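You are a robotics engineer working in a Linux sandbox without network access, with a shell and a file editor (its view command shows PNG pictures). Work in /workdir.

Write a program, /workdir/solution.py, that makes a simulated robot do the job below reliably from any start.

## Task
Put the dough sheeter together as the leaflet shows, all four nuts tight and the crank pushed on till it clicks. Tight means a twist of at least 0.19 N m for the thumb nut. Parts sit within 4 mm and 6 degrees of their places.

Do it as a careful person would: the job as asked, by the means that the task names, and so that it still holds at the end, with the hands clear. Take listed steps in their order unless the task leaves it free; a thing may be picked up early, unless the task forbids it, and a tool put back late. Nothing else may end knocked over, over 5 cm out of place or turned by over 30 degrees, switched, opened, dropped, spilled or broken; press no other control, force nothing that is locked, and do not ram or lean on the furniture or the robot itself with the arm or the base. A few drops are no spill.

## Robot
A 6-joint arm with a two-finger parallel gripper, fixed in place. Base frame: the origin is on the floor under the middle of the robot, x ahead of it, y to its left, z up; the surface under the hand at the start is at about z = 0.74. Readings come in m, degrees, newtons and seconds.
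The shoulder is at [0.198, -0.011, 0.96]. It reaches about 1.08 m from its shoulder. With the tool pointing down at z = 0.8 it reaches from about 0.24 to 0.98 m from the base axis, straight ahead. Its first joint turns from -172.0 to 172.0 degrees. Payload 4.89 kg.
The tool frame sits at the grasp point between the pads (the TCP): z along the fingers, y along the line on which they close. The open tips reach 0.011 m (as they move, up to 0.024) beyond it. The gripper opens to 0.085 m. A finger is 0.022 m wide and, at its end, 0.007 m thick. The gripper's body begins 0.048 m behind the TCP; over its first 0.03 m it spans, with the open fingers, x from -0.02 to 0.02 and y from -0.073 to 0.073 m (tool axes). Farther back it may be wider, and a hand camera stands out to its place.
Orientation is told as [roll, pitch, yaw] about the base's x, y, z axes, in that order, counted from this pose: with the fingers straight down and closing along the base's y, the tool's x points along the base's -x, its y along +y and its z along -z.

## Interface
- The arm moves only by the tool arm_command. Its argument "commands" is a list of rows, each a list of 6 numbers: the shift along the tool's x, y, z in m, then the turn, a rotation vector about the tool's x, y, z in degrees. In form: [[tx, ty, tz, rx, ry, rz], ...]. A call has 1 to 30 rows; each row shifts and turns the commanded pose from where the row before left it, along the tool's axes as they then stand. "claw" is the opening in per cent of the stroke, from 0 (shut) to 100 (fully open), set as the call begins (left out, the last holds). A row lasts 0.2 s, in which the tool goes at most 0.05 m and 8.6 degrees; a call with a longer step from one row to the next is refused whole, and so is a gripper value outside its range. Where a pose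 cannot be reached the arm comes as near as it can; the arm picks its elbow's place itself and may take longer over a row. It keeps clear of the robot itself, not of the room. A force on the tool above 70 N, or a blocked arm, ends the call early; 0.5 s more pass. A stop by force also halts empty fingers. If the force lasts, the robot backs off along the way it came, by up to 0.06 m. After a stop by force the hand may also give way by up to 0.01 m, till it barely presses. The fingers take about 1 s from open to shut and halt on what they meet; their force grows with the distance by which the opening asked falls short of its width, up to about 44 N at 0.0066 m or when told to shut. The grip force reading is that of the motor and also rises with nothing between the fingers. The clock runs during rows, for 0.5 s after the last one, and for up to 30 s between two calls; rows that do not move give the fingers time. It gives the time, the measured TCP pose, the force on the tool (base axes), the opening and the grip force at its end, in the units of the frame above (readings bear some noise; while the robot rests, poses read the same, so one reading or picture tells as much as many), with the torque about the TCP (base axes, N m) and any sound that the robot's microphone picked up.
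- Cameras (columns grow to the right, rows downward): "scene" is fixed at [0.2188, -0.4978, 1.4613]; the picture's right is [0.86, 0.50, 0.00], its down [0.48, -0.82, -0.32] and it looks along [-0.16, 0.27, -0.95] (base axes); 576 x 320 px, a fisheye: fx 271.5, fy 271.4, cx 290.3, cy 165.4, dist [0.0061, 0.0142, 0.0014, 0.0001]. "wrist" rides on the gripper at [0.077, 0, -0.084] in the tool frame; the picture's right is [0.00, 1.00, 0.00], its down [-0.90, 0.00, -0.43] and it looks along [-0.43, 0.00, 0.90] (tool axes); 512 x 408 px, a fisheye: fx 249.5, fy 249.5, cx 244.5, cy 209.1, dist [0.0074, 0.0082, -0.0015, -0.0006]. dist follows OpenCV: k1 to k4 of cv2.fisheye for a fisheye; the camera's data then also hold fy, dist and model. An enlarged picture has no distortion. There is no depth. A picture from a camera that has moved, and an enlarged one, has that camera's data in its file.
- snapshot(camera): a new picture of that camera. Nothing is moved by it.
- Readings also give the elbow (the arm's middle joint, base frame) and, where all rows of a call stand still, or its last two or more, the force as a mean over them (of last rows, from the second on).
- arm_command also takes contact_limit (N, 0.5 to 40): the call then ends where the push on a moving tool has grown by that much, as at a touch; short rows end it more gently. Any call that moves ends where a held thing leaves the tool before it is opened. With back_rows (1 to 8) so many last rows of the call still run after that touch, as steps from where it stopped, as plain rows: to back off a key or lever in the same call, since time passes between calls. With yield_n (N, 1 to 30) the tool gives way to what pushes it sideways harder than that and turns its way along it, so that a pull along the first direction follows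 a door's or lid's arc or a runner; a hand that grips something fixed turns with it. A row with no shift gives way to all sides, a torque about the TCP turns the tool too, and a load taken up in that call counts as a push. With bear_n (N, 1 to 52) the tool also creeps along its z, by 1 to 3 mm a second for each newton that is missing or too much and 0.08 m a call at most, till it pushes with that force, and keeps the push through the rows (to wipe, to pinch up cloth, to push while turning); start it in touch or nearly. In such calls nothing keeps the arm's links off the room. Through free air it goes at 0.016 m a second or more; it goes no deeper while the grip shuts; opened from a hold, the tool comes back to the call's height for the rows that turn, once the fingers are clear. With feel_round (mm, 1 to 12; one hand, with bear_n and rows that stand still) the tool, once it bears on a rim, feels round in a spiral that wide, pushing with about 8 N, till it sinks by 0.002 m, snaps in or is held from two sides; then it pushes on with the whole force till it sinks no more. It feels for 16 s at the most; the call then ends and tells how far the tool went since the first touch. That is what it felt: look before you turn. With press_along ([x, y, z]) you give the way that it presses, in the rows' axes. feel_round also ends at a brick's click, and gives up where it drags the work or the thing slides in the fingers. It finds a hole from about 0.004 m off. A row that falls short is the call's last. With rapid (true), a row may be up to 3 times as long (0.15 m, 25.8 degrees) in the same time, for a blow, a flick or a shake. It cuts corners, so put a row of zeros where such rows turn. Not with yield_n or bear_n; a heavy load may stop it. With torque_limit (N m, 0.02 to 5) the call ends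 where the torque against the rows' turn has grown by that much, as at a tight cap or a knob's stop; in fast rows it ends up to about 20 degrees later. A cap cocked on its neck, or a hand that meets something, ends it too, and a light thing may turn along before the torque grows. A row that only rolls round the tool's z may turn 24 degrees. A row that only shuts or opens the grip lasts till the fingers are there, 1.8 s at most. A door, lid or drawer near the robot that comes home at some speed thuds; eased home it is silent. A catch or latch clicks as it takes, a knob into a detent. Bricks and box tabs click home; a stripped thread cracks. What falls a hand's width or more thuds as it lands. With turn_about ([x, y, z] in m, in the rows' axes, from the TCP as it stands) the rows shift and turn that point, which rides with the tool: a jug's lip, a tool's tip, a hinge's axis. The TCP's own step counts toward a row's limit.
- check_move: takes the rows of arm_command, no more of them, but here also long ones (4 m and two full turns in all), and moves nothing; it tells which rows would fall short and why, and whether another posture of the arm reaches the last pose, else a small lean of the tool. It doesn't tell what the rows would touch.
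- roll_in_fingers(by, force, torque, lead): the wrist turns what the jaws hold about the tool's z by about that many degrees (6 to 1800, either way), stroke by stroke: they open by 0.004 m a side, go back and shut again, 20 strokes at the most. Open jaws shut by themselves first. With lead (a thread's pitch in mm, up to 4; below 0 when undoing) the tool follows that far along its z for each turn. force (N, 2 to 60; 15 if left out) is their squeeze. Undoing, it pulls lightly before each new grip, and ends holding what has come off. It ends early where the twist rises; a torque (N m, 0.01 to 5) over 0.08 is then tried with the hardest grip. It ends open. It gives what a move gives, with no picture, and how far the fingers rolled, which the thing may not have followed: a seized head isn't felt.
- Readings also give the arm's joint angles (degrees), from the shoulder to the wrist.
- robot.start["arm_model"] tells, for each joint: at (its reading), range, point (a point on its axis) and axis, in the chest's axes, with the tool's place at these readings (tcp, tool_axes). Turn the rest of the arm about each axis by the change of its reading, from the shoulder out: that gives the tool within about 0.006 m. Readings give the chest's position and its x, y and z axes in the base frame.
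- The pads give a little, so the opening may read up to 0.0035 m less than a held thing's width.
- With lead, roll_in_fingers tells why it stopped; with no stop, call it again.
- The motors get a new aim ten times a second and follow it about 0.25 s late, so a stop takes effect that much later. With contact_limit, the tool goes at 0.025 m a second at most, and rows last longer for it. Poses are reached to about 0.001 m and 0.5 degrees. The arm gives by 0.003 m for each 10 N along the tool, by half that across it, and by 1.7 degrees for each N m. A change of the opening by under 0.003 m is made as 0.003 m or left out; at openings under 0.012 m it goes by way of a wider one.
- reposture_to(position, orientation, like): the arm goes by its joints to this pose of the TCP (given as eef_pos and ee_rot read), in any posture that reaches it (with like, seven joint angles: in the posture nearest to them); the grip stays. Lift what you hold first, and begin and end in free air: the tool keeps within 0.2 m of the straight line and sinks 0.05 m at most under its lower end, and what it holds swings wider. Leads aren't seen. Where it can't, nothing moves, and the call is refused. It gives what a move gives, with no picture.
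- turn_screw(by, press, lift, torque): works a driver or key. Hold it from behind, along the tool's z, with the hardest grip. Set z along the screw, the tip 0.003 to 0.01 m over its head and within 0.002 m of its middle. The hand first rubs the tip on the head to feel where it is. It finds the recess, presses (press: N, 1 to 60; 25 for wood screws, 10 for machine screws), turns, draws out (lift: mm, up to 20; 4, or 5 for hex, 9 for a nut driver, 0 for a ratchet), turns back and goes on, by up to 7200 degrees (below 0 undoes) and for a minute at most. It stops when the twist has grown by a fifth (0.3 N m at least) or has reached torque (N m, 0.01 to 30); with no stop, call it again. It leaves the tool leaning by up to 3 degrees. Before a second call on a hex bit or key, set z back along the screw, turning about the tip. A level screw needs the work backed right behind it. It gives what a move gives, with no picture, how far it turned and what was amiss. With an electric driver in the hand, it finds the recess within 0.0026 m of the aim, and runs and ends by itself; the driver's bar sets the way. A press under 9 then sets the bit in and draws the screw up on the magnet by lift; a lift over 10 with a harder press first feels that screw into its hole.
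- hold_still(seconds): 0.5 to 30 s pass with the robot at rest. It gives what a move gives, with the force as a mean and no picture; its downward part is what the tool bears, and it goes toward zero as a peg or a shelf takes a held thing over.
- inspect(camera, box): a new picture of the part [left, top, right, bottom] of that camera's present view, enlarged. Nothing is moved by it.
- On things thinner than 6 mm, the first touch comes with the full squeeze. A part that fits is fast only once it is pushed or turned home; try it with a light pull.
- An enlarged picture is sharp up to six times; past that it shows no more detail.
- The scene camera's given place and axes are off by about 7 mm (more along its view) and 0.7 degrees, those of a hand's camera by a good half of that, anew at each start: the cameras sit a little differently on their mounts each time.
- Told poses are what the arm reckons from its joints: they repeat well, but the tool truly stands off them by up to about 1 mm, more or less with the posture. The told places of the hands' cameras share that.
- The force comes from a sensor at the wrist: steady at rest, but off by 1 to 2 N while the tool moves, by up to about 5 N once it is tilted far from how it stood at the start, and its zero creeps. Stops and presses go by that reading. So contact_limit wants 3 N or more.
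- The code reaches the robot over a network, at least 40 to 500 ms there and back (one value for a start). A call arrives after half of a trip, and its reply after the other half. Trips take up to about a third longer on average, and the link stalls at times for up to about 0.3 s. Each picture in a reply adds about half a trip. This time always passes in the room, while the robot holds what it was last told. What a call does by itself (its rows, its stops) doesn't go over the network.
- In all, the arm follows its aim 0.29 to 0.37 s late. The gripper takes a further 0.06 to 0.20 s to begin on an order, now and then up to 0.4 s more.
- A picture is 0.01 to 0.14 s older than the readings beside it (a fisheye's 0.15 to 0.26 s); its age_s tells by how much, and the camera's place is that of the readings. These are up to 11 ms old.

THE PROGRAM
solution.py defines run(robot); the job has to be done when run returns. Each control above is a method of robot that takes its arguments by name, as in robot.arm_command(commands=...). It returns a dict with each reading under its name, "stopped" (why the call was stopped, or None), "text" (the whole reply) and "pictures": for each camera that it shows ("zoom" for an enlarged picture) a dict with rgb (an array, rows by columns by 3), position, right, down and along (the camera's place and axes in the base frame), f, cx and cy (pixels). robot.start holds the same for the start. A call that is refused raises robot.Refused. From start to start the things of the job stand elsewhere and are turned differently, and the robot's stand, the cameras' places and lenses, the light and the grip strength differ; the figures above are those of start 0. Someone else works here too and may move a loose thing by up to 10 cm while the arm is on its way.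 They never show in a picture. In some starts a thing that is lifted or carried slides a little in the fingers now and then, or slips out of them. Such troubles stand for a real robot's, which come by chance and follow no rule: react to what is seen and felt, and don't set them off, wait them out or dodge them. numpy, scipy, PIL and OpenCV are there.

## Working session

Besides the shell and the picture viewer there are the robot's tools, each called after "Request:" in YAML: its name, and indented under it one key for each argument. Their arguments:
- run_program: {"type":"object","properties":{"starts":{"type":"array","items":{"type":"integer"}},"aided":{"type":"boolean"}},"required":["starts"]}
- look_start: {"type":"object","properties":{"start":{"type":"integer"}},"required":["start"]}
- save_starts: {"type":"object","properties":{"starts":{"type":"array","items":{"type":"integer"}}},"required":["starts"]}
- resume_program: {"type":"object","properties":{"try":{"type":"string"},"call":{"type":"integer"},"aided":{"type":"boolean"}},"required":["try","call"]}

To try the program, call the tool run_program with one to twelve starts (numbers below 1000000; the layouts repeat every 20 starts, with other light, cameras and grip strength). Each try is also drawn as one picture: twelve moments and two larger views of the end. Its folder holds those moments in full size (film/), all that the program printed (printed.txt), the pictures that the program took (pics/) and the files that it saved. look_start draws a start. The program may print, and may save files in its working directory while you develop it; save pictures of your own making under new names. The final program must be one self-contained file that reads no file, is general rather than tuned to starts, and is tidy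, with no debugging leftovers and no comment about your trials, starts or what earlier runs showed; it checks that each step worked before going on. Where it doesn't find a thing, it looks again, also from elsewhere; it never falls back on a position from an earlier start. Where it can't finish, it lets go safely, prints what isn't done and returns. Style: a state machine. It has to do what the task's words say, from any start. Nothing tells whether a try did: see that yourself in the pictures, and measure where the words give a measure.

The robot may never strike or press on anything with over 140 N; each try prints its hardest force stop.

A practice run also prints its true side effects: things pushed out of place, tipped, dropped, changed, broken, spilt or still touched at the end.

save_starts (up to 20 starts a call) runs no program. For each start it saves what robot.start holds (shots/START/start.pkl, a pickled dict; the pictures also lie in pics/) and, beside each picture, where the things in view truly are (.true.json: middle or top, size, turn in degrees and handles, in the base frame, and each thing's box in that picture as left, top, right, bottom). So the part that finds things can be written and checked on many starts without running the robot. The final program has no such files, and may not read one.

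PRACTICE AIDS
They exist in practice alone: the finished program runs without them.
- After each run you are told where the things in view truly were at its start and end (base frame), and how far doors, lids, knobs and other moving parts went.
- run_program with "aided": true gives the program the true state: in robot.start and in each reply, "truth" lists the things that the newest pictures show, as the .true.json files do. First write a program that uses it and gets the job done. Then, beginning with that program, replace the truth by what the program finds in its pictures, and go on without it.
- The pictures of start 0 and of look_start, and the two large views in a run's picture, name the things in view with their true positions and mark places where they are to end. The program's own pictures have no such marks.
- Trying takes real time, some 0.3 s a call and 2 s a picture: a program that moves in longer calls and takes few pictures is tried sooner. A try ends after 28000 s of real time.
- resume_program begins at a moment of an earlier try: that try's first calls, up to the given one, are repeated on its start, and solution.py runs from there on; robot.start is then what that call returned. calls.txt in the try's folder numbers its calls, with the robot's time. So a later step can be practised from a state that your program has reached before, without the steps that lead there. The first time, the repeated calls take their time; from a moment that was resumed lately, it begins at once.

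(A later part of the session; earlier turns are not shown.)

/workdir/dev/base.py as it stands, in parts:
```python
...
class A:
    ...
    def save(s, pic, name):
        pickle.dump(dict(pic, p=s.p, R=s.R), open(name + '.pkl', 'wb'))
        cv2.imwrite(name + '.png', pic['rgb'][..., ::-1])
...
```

View /tmp/end60.png

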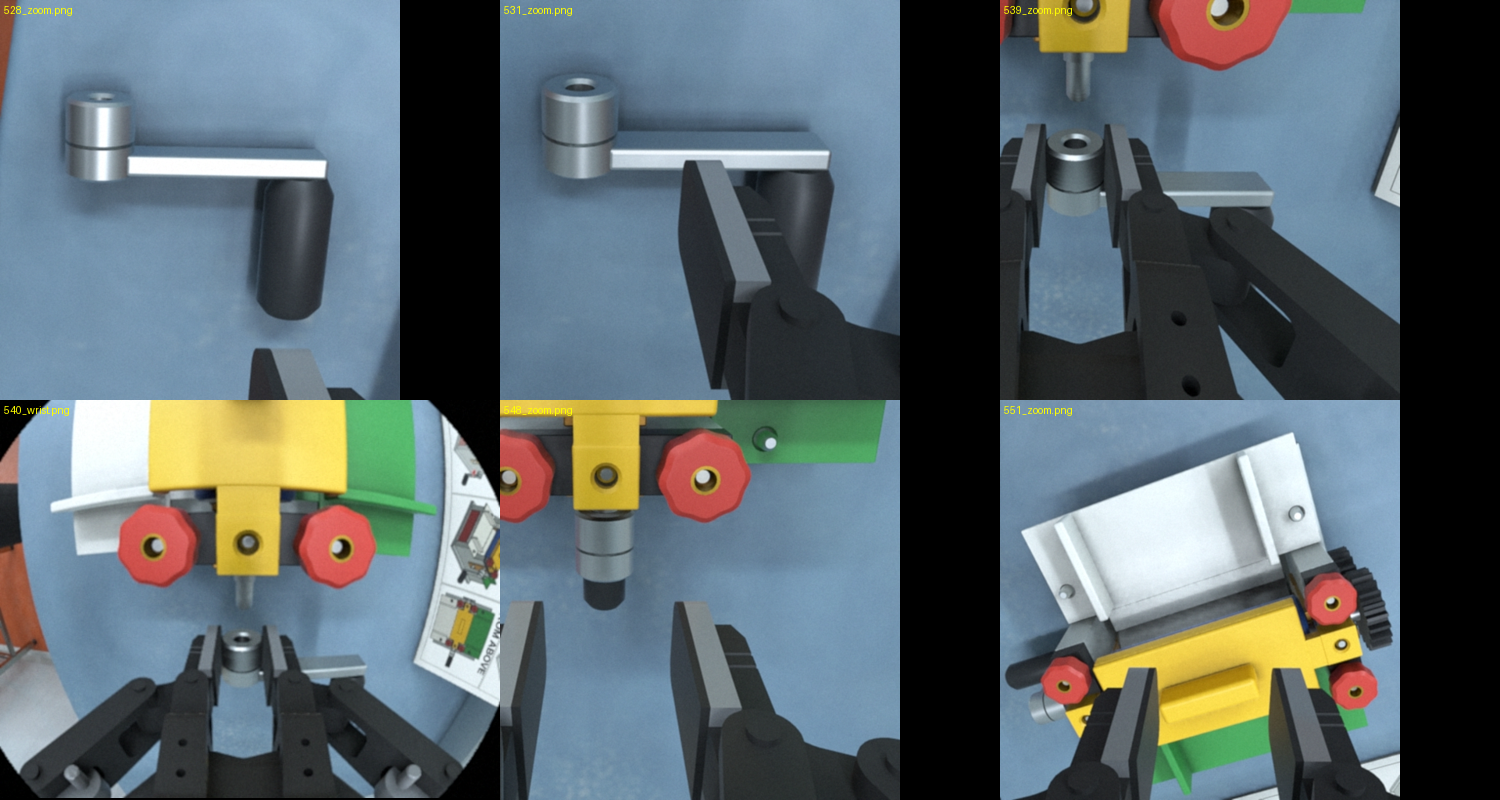

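Request:
run_program:
  starts: [63,65,66,68,71,73,76,78,1094,2107]

```text
start 63: the program ran to its end; ended at 1337 s after 431 calls; force stops 0; side effects: none; picture: runs/031_start63/film.png
truly, at the start (base frame, m): sheeter frame middle [0.514, -0.413, 0.811], turned -128.0 degrees; short bearing block middle [0.475, -0.226, 0.752], turned -69.0 degrees; tall bearing block middle [0.781, -0.362, 0.763], turned -119.0 degrees; clamp bar middle [0.686, -0.334, 0.751], turned -166.0 degrees; short bearing block middle [0.221, -0.386, 0.752], turned 139.0 degrees; tall bearing block middle [0.351, -0.501, 0.763], turned 23.0 degrees; clamp bar middle [0.472, -0.671, 0.751], turned -170.0 degrees; white roller middle [0.702, -0.087, 0.771], turned -46.0 degrees; blue roller middle [0.638, -0.032, 0.771], turned -46.0 degrees; green dough table middle [0.899, -0.242, 0.753], turned -60.0 degrees; white dough table middle [0.257, -0.71, 0.753], turned -68.0 degrees; finger guard middle [0.161, -0.535, 0.756], turned -150.0 degrees; thumb nut middle [0.733, -0.429, 0.749], turned -133.0 degrees; thumb nut middle [0.777, -0.288, 0.749], turned -37.0 degrees; thumb nut middle [0.569, -0.554, 0.749], turned 37.0 degrees; thumb nut middle [0.64, -0.542, 0.749], turned -146.0 degrees
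truly, at the end (base frame, m): sheeter frame middle [0.514, -0.413, 0.811], turned -128.0 degrees; short bearing block middle [0.562, -0.352, 0.797], turned -128.0 degrees; tall bearing block middle [0.563, -0.352, 0.833], turned -128.0 degrees; clamp bar middle [0.563, -0.352, 0.868], turned -128.0 degrees; short bearing block middle [0.466, -0.475, 0.797], turned -128.0 degrees; tall bearing block middle [0.466, -0.474, 0.833], turned 52.0 degrees; clamp bar middle [0.466, -0.474, 0.868], turned 52.0 degrees; white roller middle [0.517, -0.41, 0.802], turned -38.0 degrees; blue roller middle [0.512, -0.415, 0.849], turned 142.0 degrees; green dough table middle [0.568, -0.455, 0.831], turned 52.0 degrees; white dough table middle [0.461, -0.371, 0.831], turned -128.0 degrees; finger guard middle [0.514, -0.413, 0.885], turned -128.0 degrees; thumb nut middle [0.585, -0.37, 0.878], turned -136.0 degrees; thumb nut middle [0.489, -0.492, 0.878], turned -65.0 degrees; thumb nut middle [0.443, -0.457, 0.878], turned 60.0 degrees; thumb nut middle [0.54, -0.334, 0.878], turned -152.0 degrees
The dough sheeter is put together.

start 65: the program ran to its end; ended at 1546 s after 544 calls; force stops 0; side effects: none; picture: runs/031_start65/film.png
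truly, at the start (base frame, m): sheeter frame middle [0.463, -0.546, 0.811], turned -139.0 degrees; short bearing block middle [0.579, -0.454, 0.752], turned 9.0 degrees; tall bearing block middle [0.638, -0.52, 0.763], turned 104.0 degrees; clamp bar middle [0.413, -0.324, 0.751], turned 18.0 degrees; short bearing block middle [0.273, -0.521, 0.752], turned 87.0 degrees; tall bearing block middle [0.275, -0.655, 0.763], turned -72.0 degrees; clamp bar middle [0.396, -0.68, 0.751], turned -129.0 degrees; white roller middle [0.684, -0.193, 0.771], turned -31.0 degrees; blue roller middle [0.609, -0.156, 0.771], turned -31.0 degrees; green dough table middle [0.803, -0.28, 0.753], turned 62.0 degrees; white dough table middle [0.249, -0.855, 0.753], turned 66.0 degrees; finger guard middle [0.157, -0.649, 0.756], turned 38.0 degrees; thumb nut middle [0.567, -0.35, 0.749], turned 121.0 degrees; thumb nut middle [0.504, -0.28, 0.749], turned -92.0 degrees; thumb nut middle [0.489, -0.734, 0.749], turned -70.0 degrees; thumb nut middle [0.294, -0.714, 0.749], turned -8.0 degrees
truly, at the end (base frame, m): sheeter frame middle [0.463, -0.546, 0.811], turned -139.0 degrees; short bearing block middle [0.522, -0.495, 0.797], turned 41.0 degrees; tall bearing block middle [0.523, -0.494, 0.833], turned 41.0 degrees; clamp bar middle [0.522, -0.495, 0.868], turned -139.0 degrees; short bearing block middle [0.404, -0.597, 0.797], turned 41.0 degrees; tall bearing block middle [0.405, -0.597, 0.833], turned 41.0 degrees; clamp bar middle [0.405, -0.597, 0.868], turned -138.0 degrees; white roller middle [0.466, -0.543, 0.802], turned -49.0 degrees; blue roller middle [0.462, -0.547, 0.849], turned 131.0 degrees; green dough table middle [0.508, -0.597, 0.831], turned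 41.0 degrees; white dough table middle [0.419, -0.495, 0.831], turned -139.0 degrees; finger guard middle [0.463, -0.546, 0.885], turned 41.0 degrees; thumb nut middle [0.541, -0.516, 0.878], turned 107.0 degrees; thumb nut middle [0.503, -0.473, 0.878], turned -107.0 degrees; thumb nut middle [0.424, -0.619, 0.878], turned -66.0 degrees; thumb nut middle [0.386, -0.575, 0.878], turned 21.0 degrees
Setback: the arm was stopped: stopped in row 5: the held thing left the tool; the commanded pose is now the measured one
The dough sheeter is put together.

start 66: the program ran to its end; ended at 1727 s after 607 calls; force stops 0; side effects: none; picture: runs/031_start66/film.png
truly, at the start (base frame, m): sheeter frame middle [0.415, -0.449, 0.811], turned -132.0 degrees; short bearing block middle [0.405, -0.194, 0.752], turned -141.0 degrees; tall bearing block middle [0.63, -0.4, 0.763], turned 130.0 degrees; clamp bar middle [0.546, -0.319, 0.751], turned -68.0 degrees; short bearing block middle [0.464, -0.234, 0.752], turned -64.0 degrees; tall bearing block middle [0.238, -0.513, 0.763], turned 123.0 degrees; clamp bar middle [0.399, -0.67, 0.751], turned 157.0 degrees; white roller middle [0.617, -0.1, 0.771], turned -43.0 degrees; blue roller middle [0.551, -0.048, 0.771], turned -43.0 degrees; green dough table middle [0.781, -0.283, 0.753], turned -80.0 degrees; white dough table middle [0.307, -0.744, 0.753], turned 128.0 degrees; finger guard middle [0.026, -0.689, 0.756], turned 90.0 degrees; thumb nut middle [0.558, -0.506, 0.749], turned -34.0 degrees; thumb nut middle [0.657, -0.329, 0.749], turned 141.0 degrees; thumb nut middle [0.225, -0.596, 0.749], turned -143.0 degrees; thumb nut middle [0.22, -0.429, 0.749], turned 102.0 degrees
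truly, at the end (base frame, m): sheeter frame middle [0.415, -0.449, 0.811], turned -132.0 degrees; short bearing block middle [0.363, -0.506, 0.797], turned 48.0 degrees; tall bearing block middle [0.468, -0.391, 0.833], turned 48.0 degrees; clamp bar middle [0.468, -0.39, 0.868], turned -132.0 degrees; short bearing block middle [0.468, -0.391, 0.797], turned -132.0 degrees; tall bearing block middle [0.363, -0.506, 0.833], turned -132.0 degrees; clamp bar middle [0.363, -0.506, 0.868], turned 48.0 degrees; white roller middle [0.417, -0.445, 0.802], turned -42.0 degrees; blue roller middle [0.414, -0.45, 0.849], turned 138.0 degrees; green dough table middle [0.465, -0.494, 0.831], turned 48.0 degrees; white dough table middle [0.366, -0.403, 0.831], turned -132.0 degrees; finger guard middle [0.414, -0.448, 0.885], turned 48.0 degrees; thumb nut middle [0.489, -0.411, 0.878], turned -9.0 degrees; thumb nut middle [0.446, -0.371, 0.878], turned 129.0 degrees; thumb nut middle [0.384, -0.526, 0.878], turned -115.0 degrees; thumb nut middle [0.341, -0.487, 0.878], turned 143.0 degrees
Setback: the arm was stopped: stopped in row 12: the held thing left the tool; the commanded pose is now the measured one
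Setback: the arm fell short of a pose
Setback: the arm was stopped: stopped in row 6: the held thing left the tool; the commanded pose is now the measured one
The dough sheeter is put together.

start 68: the program ran to its end; ended at 1343 s after 433 calls; force stops 0; side effects: none; picture: runs/031_start68/film.png
truly, at the start (base frame, m): sheeter frame middle [0.612, -0.47, 0.811], turned -135.0 degrees; short bearing block middle [0.571, -0.191, 0.752], turned 84.0 degrees; tall bearing block middle [0.553, -0.316, 0.763], turned -144.0 degrees; clamp bar middle [0.667, -0.281, 0.751], turned -170.0 degrees; short bearing block middle [0.442, -0.428, 0.752], turned -172.0 degrees; tall bearing block middle [0.62, -0.651, 0.763], turned -5.0 degrees; clamp bar middle [0.341, -0.429, 0.751], turned 7.0 degrees; white roller middle [0.783, -0.133, 0.771], turned -45.0 degrees; blue roller middle [0.719, -0.079, 0.771], turned -45.0 degrees; green dough table middle [0.89, -0.321, 0.753], turned 31.0 degrees; white dough table middle [0.403, -0.591, 0.753], turned -167.0 degrees; finger guard middle [0.231, -0.548, 0.756], turned -149.0 degrees; thumb nut middle [0.723, -0.598, 0.749], turned 152.0 degrees; thumb nut middle [0.765, -0.245, 0.749], turned 76.0 degrees; thumb nut middle [0.505, -0.776, 0.749], turned 76.0 degrees; thumb nut middle [0.743, -0.545, 0.749], turned -10.0 degrees
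truly, at the end (base frame, m): sheeter frame middle [0.611, -0.47, 0.811], turned -135.0 degrees; short bearing block middle [0.556, -0.525, 0.797], turned 45.0 degrees; tall bearing block middle [0.667, -0.415, 0.833], turned -135.0 degrees; clamp bar middle [0.667, -0.415, 0.868], turned -136.0 degrees; short bearing block middle [0.667, -0.415, 0.797], turned -135.0 degrees; tall bearing block middle [0.556, -0.525, 0.833], turned 45.0 degrees; clamp bar middle [0.557, -0.525, 0.868], turned -135.0 degrees; white roller middle [0.614, -0.467, 0.802], turned -45.0 degrees; blue roller middle [0.61, -0.472, 0.849], turned 135.0 degrees; green dough table middle [0.66, -0.518, 0.831], turned 45.0 degrees; white dough table middle [0.564, -0.422, 0.831], turned -135.0 degrees; finger guard middle [0.611, -0.47, 0.885], turned -135.0 degrees; thumb nut middle [0.536, -0.505, 0.878], turned 149.0 degrees; thumb nut middle [0.646, -0.395, 0.878], turned 31.0 degrees; thumb nut middle [0.577, -0.546, 0.878], turned 87.0 degrees; thumb nut middle [0.687, -0.436, 0.878], turned -45.0 degrees
The dough sheeter is put together.

start 71: the program ran to its end; ended at 1419 s after 435 calls; force stops 0; side effects: none; picture: runs/031_start71/film.png
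truly, at the start (base frame, m): sheeter frame middle [0.469, -0.569, 0.811], turned -137.0 degrees; short bearing block middle [0.557, -0.288, 0.752], turned -53.0 degrees; tall bearing block middle [0.358, -0.333, 0.763], turned -6.0 degrees; clamp bar middle [0.544, -0.374, 0.751], turned -131.0 degrees; short bearing block middle [0.271, -0.552, 0.752], turned -159.0 degrees; tall bearing block middle [0.395, -0.703, 0.763], turned -27.0 degrees; clamp bar middle [0.375, -0.799, 0.751], turned 155.0 degrees; white roller middle [0.669, -0.192, 0.771], turned -45.0 degrees; blue roller middle [0.605, -0.137, 0.771], turned -45.0 degrees; green dough table middle [0.709, -0.298, 0.753], turned -136.0 degrees; white dough table middle [0.219, -0.747, 0.753], turned -146.0 degrees; finger guard middle [0.073, -0.692, 0.756], turned -157.0 degrees; thumb nut middle [0.4, -0.44, 0.749], turned -140.0 degrees; thumb nut middle [0.186, -0.575, 0.749], turned 96.0 degrees; sheeter crank middle [0.313, -0.471, 0.751], turned -16.0 degrees
truly, at the end (base frame, m): sheeter frame middle [0.469, -0.569, 0.811], turned -137.0 degrees; short bearing block middle [0.526, -0.516, 0.797], turned -137.0 degrees; tall bearing block middle [0.413, -0.623, 0.833], turned 43.0 degrees; clamp bar middle [0.527, -0.516, 0.868], turned -137.0 degrees; short bearing block middle [0.413, -0.623, 0.797], turned -137.0 degrees; tall bearing block middle [0.526, -0.516, 0.833], turned -137.0 degrees; clamp bar middle [0.413, -0.623, 0.868], turned 43.0 degrees; white roller middle [0.473, -0.567, 0.802], turned -47.0 degrees; blue roller middle [0.468, -0.571, 0.849], turned 133.0 degrees; green dough table middle [0.516, -0.618, 0.831], turned 43.0 degrees; white dough table middle [0.423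, -0.52, 0.831], turned -137.0 degrees; finger guard middle [0.47, -0.57, 0.885], turned -137.0 degrees; thumb nut middle [0.546, -0.537, 0.878], turned -126.0 degrees; thumb nut middle [0.506, -0.495, 0.878], turned -158.0 degrees; thumb nut middle [0.392, -0.601, 0.878], turned 135.0 degrees; thumb nut middle [0.432, -0.644, 0.878], turned 31.0 degrees
The dough sheeter is put together.

start 73: the program ran to its end; ended at 1315 s after 430 calls; force stops 0; side effects: none; picture: runs/031_start73/film.png
truly, at the start (base frame, m): sheeter frame middle [0.474, -0.382, 0.811], turned -136.0 degrees; short bearing block middle [0.323, -0.295, 0.752], turned 111.0 degrees; tall bearing block middle [0.546, -0.254, 0.763], turned 19.0 degrees; clamp bar middle [0.648, -0.428, 0.751], turned -179.0 degrees; short bearing block middle [0.275, -0.359, 0.752], turned -110.0 degrees; tall bearing block middle [0.545, -0.511, 0.763], turned -114.0 degrees; clamp bar middle [0.449, -0.634, 0.751], turned 142.0 degrees; white roller middle [0.705, -0.029, 0.771], turned -28.0 degrees; blue roller middle [0.627, 0.003, 0.771], turned -28.0 degrees; green dough table middle [0.824, -0.177, 0.753], turned -134.0 degrees; white dough table middle [0.226, -0.551, 0.753], turned 44.0 degrees; finger guard middle [0.171, -0.442, 0.756], turned -127.0 degrees; thumb nut middle [0.472, -0.19, 0.749], turned -65.0 degrees; thumb nut middle [0.678, -0.303, 0.749], turned -142.0 degrees; thumb nut middle [0.312, -0.45, 0.749], turned 70.0 degrees; thumb nut middle [0.342, -0.591, 0.749], turned 180.0 degrees
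truly, at the end (base frame, m): sheeter frame middle [0.474, -0.382, 0.811], turned -136.0 degrees; short bearing block middle [0.529, -0.327, 0.797], turned 45.0 degrees; tall bearing block middle [0.53, -0.327, 0.833], turned 44.0 degrees; clamp bar middle [0.53, -0.327, 0.868], turned 45.0 degrees; short bearing block middle [0.418, -0.437, 0.797], turned -135.0 degrees; tall bearing block middle [0.418, -0.436, 0.833], turned -136.0 degrees; clamp bar middle [0.418, -0.437, 0.868], turned 44.0 degrees; white roller middle [0.477, -0.379, 0.802], turned -45.0 degrees; blue roller middle [0.472, -0.383, 0.849], turned 134.0 degrees; green dough table middle [0.521, -0.43, 0.831], turned 45.0 degrees; white dough table middle [0.427, -0.333, 0.831], turned -136.0 degrees; finger guard middle [0.474, -0.381, 0.885], turned -135.0 degrees; thumb nut middle [0.509, -0.307, 0.878], turned -88.0 degrees; thumb nut middle [0.55, -0.348, 0.878], turned -163.0 degrees; thumb nut middle [0.398, -0.416, 0.878], turned 102.0 degrees; thumb nut middle [0.438, -0.457, 0.878], turned -178.0 degrees
The dough sheeter is put together.

start 76: the program ran to its end; ended at 1402 s after 486 calls; force stops 0; side effects: none; picture: runs/031_start76/film.png
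truly, at the start (base frame, m): sheeter frame middle [0.565, -0.405, 0.811], turned -145.0 degrees; short bearing block middle [0.595, -0.204, 0.752], turned -110.0 degrees; tall bearing block middle [0.793, -0.377, 0.763], turned -170.0 degrees; clamp bar middle [0.495, -0.177, 0.751], turned -173.0 degrees; short bearing block middle [0.375, -0.381, 0.752], turned 55.0 degrees; tall bearing block middle [0.475, -0.59, 0.763], turned 34.0 degrees; clamp bar middle [0.373, -0.691, 0.751], turned 149.0 degrees; white roller middle [0.688, -0.097, 0.771], turned -55.0 degrees; blue roller middle [0.634, -0.033, 0.771], turned -55.0 degrees; green dough table middle [0.892, -0.156, 0.753], turned -103.0 degrees; white dough table middle [0.211, -0.659, 0.753], turned 146.0 degrees; finger guard middle [0.165, -0.463, 0.756], turned 64.0 degrees; thumb nut middle [0.682, -0.494, 0.749], turned 152.0 degrees; thumb nut middle [0.857, -0.306, 0.749], turned 72.0 degrees; thumb nut middle [0.331, -0.446, 0.749], turned 154.0 degrees; thumb nut middle [0.339, -0.538, 0.749], turned 78.0 degrees
truly, at the end (base frame, m): sheeter frame middle [0.565, -0.405, 0.811], turned -145.0 degrees; tall bearing block middle [0.628, -0.359, 0.833], turned -144.0 degrees; clamp bar middle [0.628, -0.36, 0.868], turned -145.0 degrees; short bearing block middle [0.502, -0.45, 0.797], turned 36.0 degrees; tall bearing block middle [0.501, -0.45, 0.833], turned 35.0 degrees; clamp bar middle [0.501, -0.45, 0.868], turned 36.0 degrees; white roller middle [0.568, -0.403, 0.802], turned -54.0 degrees; blue roller middle [0.563, -0.406, 0.849], turned 125.0 degrees; green dough table middle [0.605, -0.46, 0.831], turned 36.0 degrees; white dough table middle [0.526, -0.35, 0.831], turned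 -144.0 degrees; finger guard middle [0.565, -0.405, 0.885], turned -144.0 degrees; thumb nut middle [0.645, -0.383, 0.878], turned 135.0 degrees; thumb nut middle [0.611, -0.336, 0.878], turned 26.0 degrees; thumb nut middle [0.484, -0.426, 0.878], turned 148.0 degrees; thumb nut middle [0.518, -0.474, 0.878], turned 66.0 degrees; sheeter crank middle [0.455, -0.482, 0.816], turned 120.0 degrees
Setback: the arm was stopped: stopped in row 21: the held thing left the tool; the commanded pose is now the measured one
The dough sheeter is put together.

start 78: the program ran to its end; ended at 1398 s after 432 calls; force stops 0; side effects: none; picture: runs/031_start78/film.png
truly, at the start (base frame, m): sheeter frame middle [0.47, -0.564, 0.811], turned 144.0 degrees; short bearing block middle [0.468, -0.363, 0.752], turned 53.0 degrees; tall bearing block middle [0.653, -0.458, 0.763], turned -22.0 degrees; clamp bar middle [0.59, -0.408, 0.751], turned 12.0 degrees; short bearing block middle [0.205, -0.483, 0.752], turned 94.0 degrees; tall bearing block middle [0.411, -0.812, 0.763], turned 114.0 degrees; clamp bar middle [0.323, -0.625, 0.751], turned -135.0 degrees; white roller middle [0.632, -0.21, 0.771], turned -44.0 degrees; blue roller middle [0.567, -0.156, 0.771], turned -44.0 degrees; green dough table middle [0.844, -0.375, 0.753], turned 114.0 degrees; white dough table middle [0.245, -0.724, 0.753], turned -133.0 degrees; finger guard middle [0.105, -0.644, 0.756], turned -172.0 degrees; thumb nut middle [0.706, -0.396, 0.749], turned 134.0 degrees; thumb nut middle [0.416, -0.339, 0.749], turned -71.0 degrees; thumb nut middle [0.349, -0.781, 0.749], turned 119.0 degrees; thumb nut middle [0.453, -0.747, 0.749], turned -160.0 degrees
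truly, at the end (base frame, m): sheeter frame middle [0.47, -0.564, 0.811], turned 144.0 degrees; clamp bar middle [0.533, -0.61, 0.868], turned -36.0 degrees; short bearing block middle [0.407, -0.518, 0.797], turned 144.0 degrees; tall bearing block middle [0.407, -0.518, 0.833], turned 144.0 degrees; clamp bar middle [0.407, -0.518, 0.868], turned 143.0 degrees; white roller middle [0.473, -0.566, 0.802], turned -126.0 degrees; blue roller middle [0.468, -0.563, 0.849], turned 54.0 degrees; green dough table middle [0.43, -0.619, 0.831], turned -36.0 degrees; white dough table middle [0.51, -0.509, 0.831], turned 144.0 degrees; finger guard middle [0.47, -0.564, 0.885], turned -37.0 degrees; thumb nut middle [0.55, -0.586, 0.878], turned 40.0 degrees; thumb nut middle [0.424, -0.494, 0.878], turned -147.0 degrees; thumb nut middle [0.39, -0.541, 0.878], turned 67.0 degrees; thumb nut middle [0.516, -0.633, 0.878], turned 126.0 degrees; sheeter crank middle [0.362, -0.484, 0.816], turned -121.0 degrees; sheeter leaflet middle [0.662, -0.779, 0.873], turned -131.0 degrees
The dough sheeter is put together.

start 1094: the program ran to its end; ended at 1455 s after 493 calls; force stops 0; side effects: none; picture: runs/031_start1094/film.png
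truly, at the start (base frame, m): sheeter frame middle [0.413, -0.465, 0.811], turned 55.0 degrees; short bearing block middle [0.103, -0.39, 0.752], turned 129.0 degrees; tall bearing block middle [0.388, -0.26, 0.763], turned 130.0 degrees; clamp bar middle [0.311, -0.271, 0.751], turned 143.0 degrees; short bearing block middle [0.08, -0.443, 0.752], turned -32.0 degrees; tall bearing block middle [0.261, -0.684, 0.763], turned -24.0 degrees; clamp bar middle [0.187, -0.48, 0.751], turned -21.0 degrees; white roller middle [0.494, -0.15, 0.771], turned -46.0 degrees; blue roller middle [0.43, -0.095, 0.771], turned -46.0 degrees; green dough table middle [0.774, -0.262, 0.753], turned 13.0 degrees; white dough table middle [0.125, -0.646, 0.753], turned -115.0 degrees; finger guard middle [-0.017, -0.546, 0.756], turned -168.0 degrees; thumb nut middle [0.625, -0.381, 0.749], turned 27.0 degrees; thumb nut middle [0.616, -0.293, 0.749], turned -62.0 degrees; thumb nut middle [0.291, -0.61, 0.749], turned 121.0 degrees; thumb nut middle [0.345, -0.702, 0.749], turned -163.0 degrees
truly, at the end (base frame, m): sheeter frame middle [0.413, -0.465, 0.811], turned 55.0 degrees; short bearing block middle [0.368, -0.529, 0.797], turned -125.0 degrees; tall bearing block middle [0.458, -0.402, 0.833], turned -125.0 degrees; clamp bar middle [0.458, -0.401, 0.868], turned 54.0 degrees; short bearing block middle [0.458, -0.402, 0.797], turned 55.0 degrees; tall bearing block middle [0.368, -0.529, 0.833], turned 55.0 degrees; clamp bar middle [0.368, -0.528, 0.868], turned -125.0 degrees; white roller middle [0.411, -0.469, 0.802], turned 145.0 degrees; blue roller middle [0.414, -0.464, 0.849], turned -35.0 degrees; green dough table middle [0.358, -0.426, 0.831],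 turned -125.0 degrees; white dough table middle [0.469, -0.505, 0.831], turned 55.0 degrees; finger guard middle [0.414, -0.465, 0.885], turned 55.0 degrees; thumb nut middle [0.482, -0.418, 0.878], turned 11.0 degrees; thumb nut middle [0.435, -0.384, 0.878], turned -66.0 degrees; thumb nut middle [0.344, -0.512, 0.878], turned 169.0 degrees; thumb nut middle [0.392, -0.545, 0.878], turned -157.0 degrees
Setback: the finger guard was not gripped
The dough sheeter is put together.

start 2107: the program ran to its end; ended at 1504 s after 443 calls; force stops 0; side effects: none; picture: runs/031_start2107/film.png
truly, at the start (base frame, m): sheeter frame middle [0.449, -0.462, 0.811], turned -134.0 degrees; short bearing block middle [0.781, -0.389, 0.752], turned 100.0 degrees; tall bearing block middle [0.58, -0.383, 0.763], turned -67.0 degrees; clamp bar middle [0.388, -0.299, 0.751], turned 178.0 degrees; short bearing block middle [0.456, -0.667, 0.752], turned -123.0 degrees; tall bearing block middle [0.282, -0.558, 0.763], turned -27.0 degrees; clamp bar middle [0.335, -0.619, 0.751], turned 142.0 degrees; white roller middle [0.589, -0.198, 0.771], turned -47.0 degrees; blue roller middle [0.527, -0.141, 0.771], turned -47.0 degrees; green dough table middle [0.687, -0.285, 0.753], turned 46.0 degrees; white dough table middle [0.166, -0.764, 0.753], turned -116.0 degrees; finger guard middle [0.049, -0.667, 0.756], turned 43.0 degrees; thumb nut middle [0.696, -0.448, 0.749], turned -42.0 degrees; thumb nut middle [0.289, -0.685, 0.749], turned -12.0 degrees; thumb nut middle [0.344, -0.744, 0.749], turned 34.0 degrees; sheeter crank middle [0.261, -0.404, 0.751], turned -53.0 degrees
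truly, at the end (base frame, m): sheeter frame middle [0.449, -0.462, 0.811], turned -134.0 degrees; short bearing block middle [0.395, -0.518, 0.797], turned 46.0 degrees; tall bearing block middle [0.503, -0.405, 0.833], turned 46.0 degrees; clamp bar middle [0.504, -0.405, 0.868], turned 46.0 degrees; short bearing block middle [0.503, -0.405, 0.797], turned -134.0 degrees; tall bearing block middle [0.395, -0.518, 0.833], turned 46.0 degrees; clamp bar middle [0.395, -0.518, 0.868], turned 46.0 degrees; white roller middle [0.451, -0.458, 0.802], turned -44.0 degrees; blue roller middle [0.448, -0.463, 0.849], turned 136.0 degrees; green dough table middle [0.498, -0.508, 0.831], turned 46.0 degrees; white dough table middle [0.4, -0.414, 0.831], turned -134.0 degrees; finger guard middle [0.449, -0.461, 0.885], turned 46.0 degrees; thumb nut middle [0.524, -0.425, 0.878], turned -58.0 degrees; thumb nut middle [0.482, -0.385, 0.878], turned 107.0 degrees; thumb nut middle [0.374, -0.498, 0.878], turned 25.0 degrees; thumb nut middle [0.416, -0.538, 0.878], turned 70.0 degrees
The dough sheeter is put together.
```

```bash
cd /workdir && python3 - <<'E'
from PIL import Image, ImageDraw
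import glob
S=[63,65,66,68,71,73,76,78,1094,2107]
M=Image.new('RGB',(5*400,4*300))
for i,s in enumerate(S):
    fs=sorted(glob.glob(f'runs/031_start{s}/pics/*_zoom.png'), key=lambda f:int(f.split('/')[-1].split('_')[0]))[-2:]
    for j,f in enumerate(fs):
        im=Image.open(f).convert('RGB'); im.thumbnail((400,300))
        ImageDraw.Draw(im).text((4,4),f'{s} '+f.split('/')[-1],fill='yellow')
        M.paste(im,((i%5)*400,((i//5)*2+j)*300))
M.save('/tmp/ends031.png')
E
cmp solution.py runs/031_start66/solution.py && echo same; grep -n "NUT_TORQUE" solution.py; grep -n "open(\|import " solution.py; grep -c "left the tool" runs/030_*/printed.txt runs/031_*/printed.txt | awk -F: '{s+=$2} END {print "slips", s}'; grep -h "not gripped\|fell short" runs/030_*/printed.txt runs/031_*/printed.txt
```

```text
same
1308:THREAD_PITCH, THREAD_LENGTH, NUT_TORQUE = 1.0 * MM, 6.3 * MM, 0.3
1896:        self.fastened = arm.roll(1080, THREAD_PITCH, NUT_TORQUE)
7:import functools
8:import itertools
9:import math
11:import cv2
12:import numpy as np
13:from scipy import ndimage
14:from scipy.spatial import ConvexHull
15:from scipy.spatial.transform import Rotation
slips 9
Setback: the short block was not gripped
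Setback: the finger guard was not gripped
Setback: the arm fell short of a pose
```

View /tmp/ends031.png

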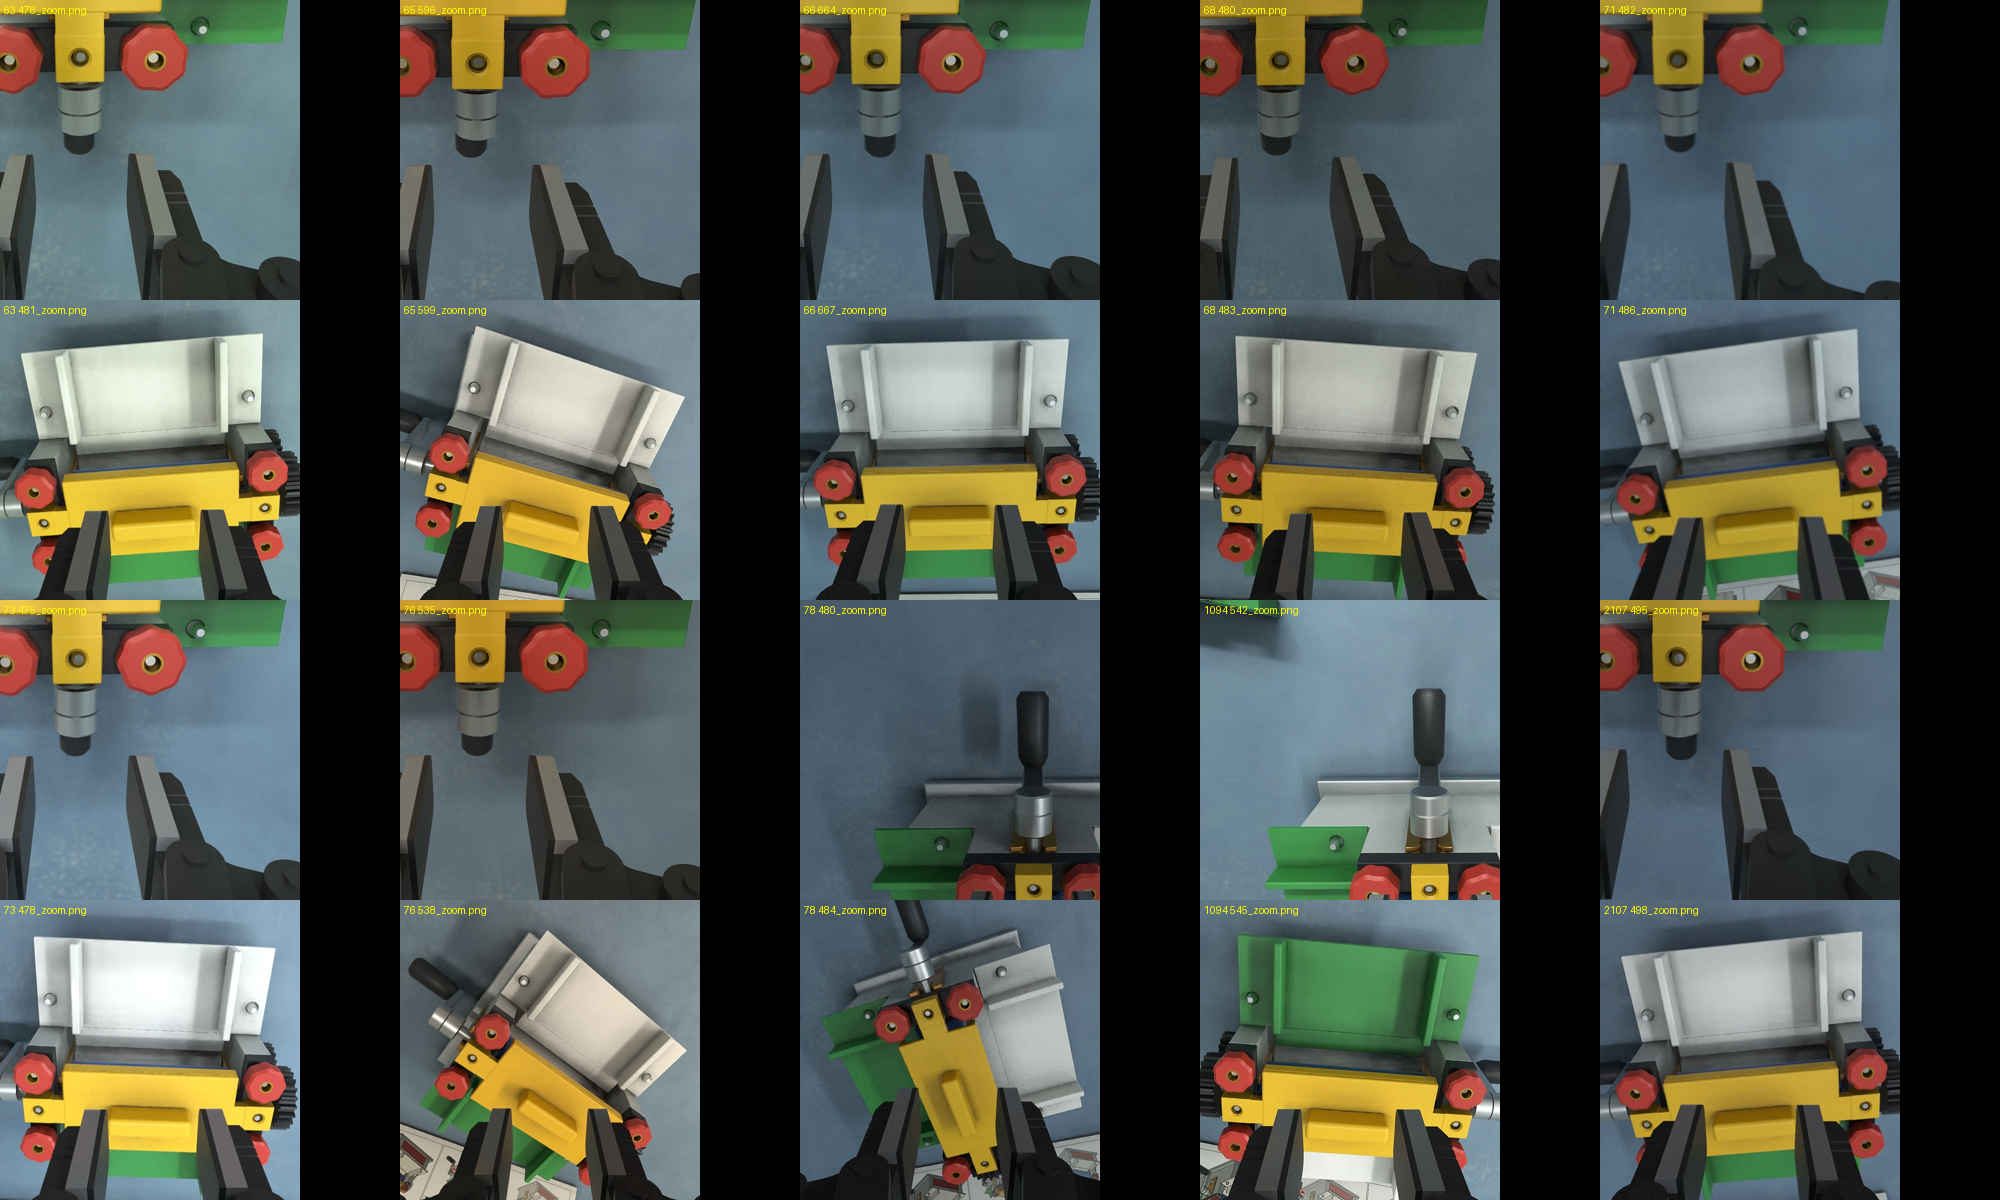

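View /workdir/runs/031_start66/film.png

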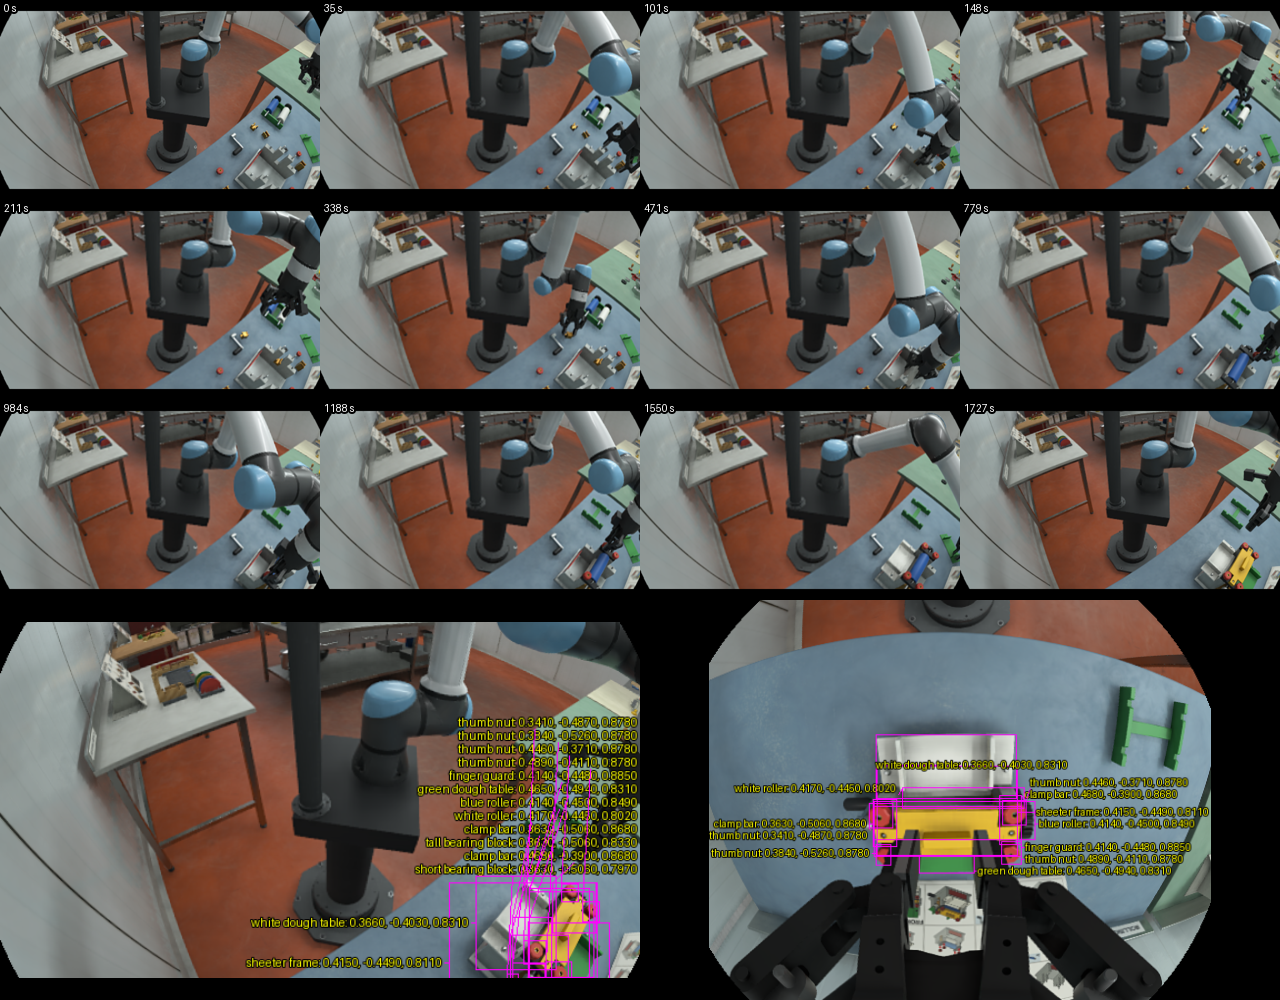

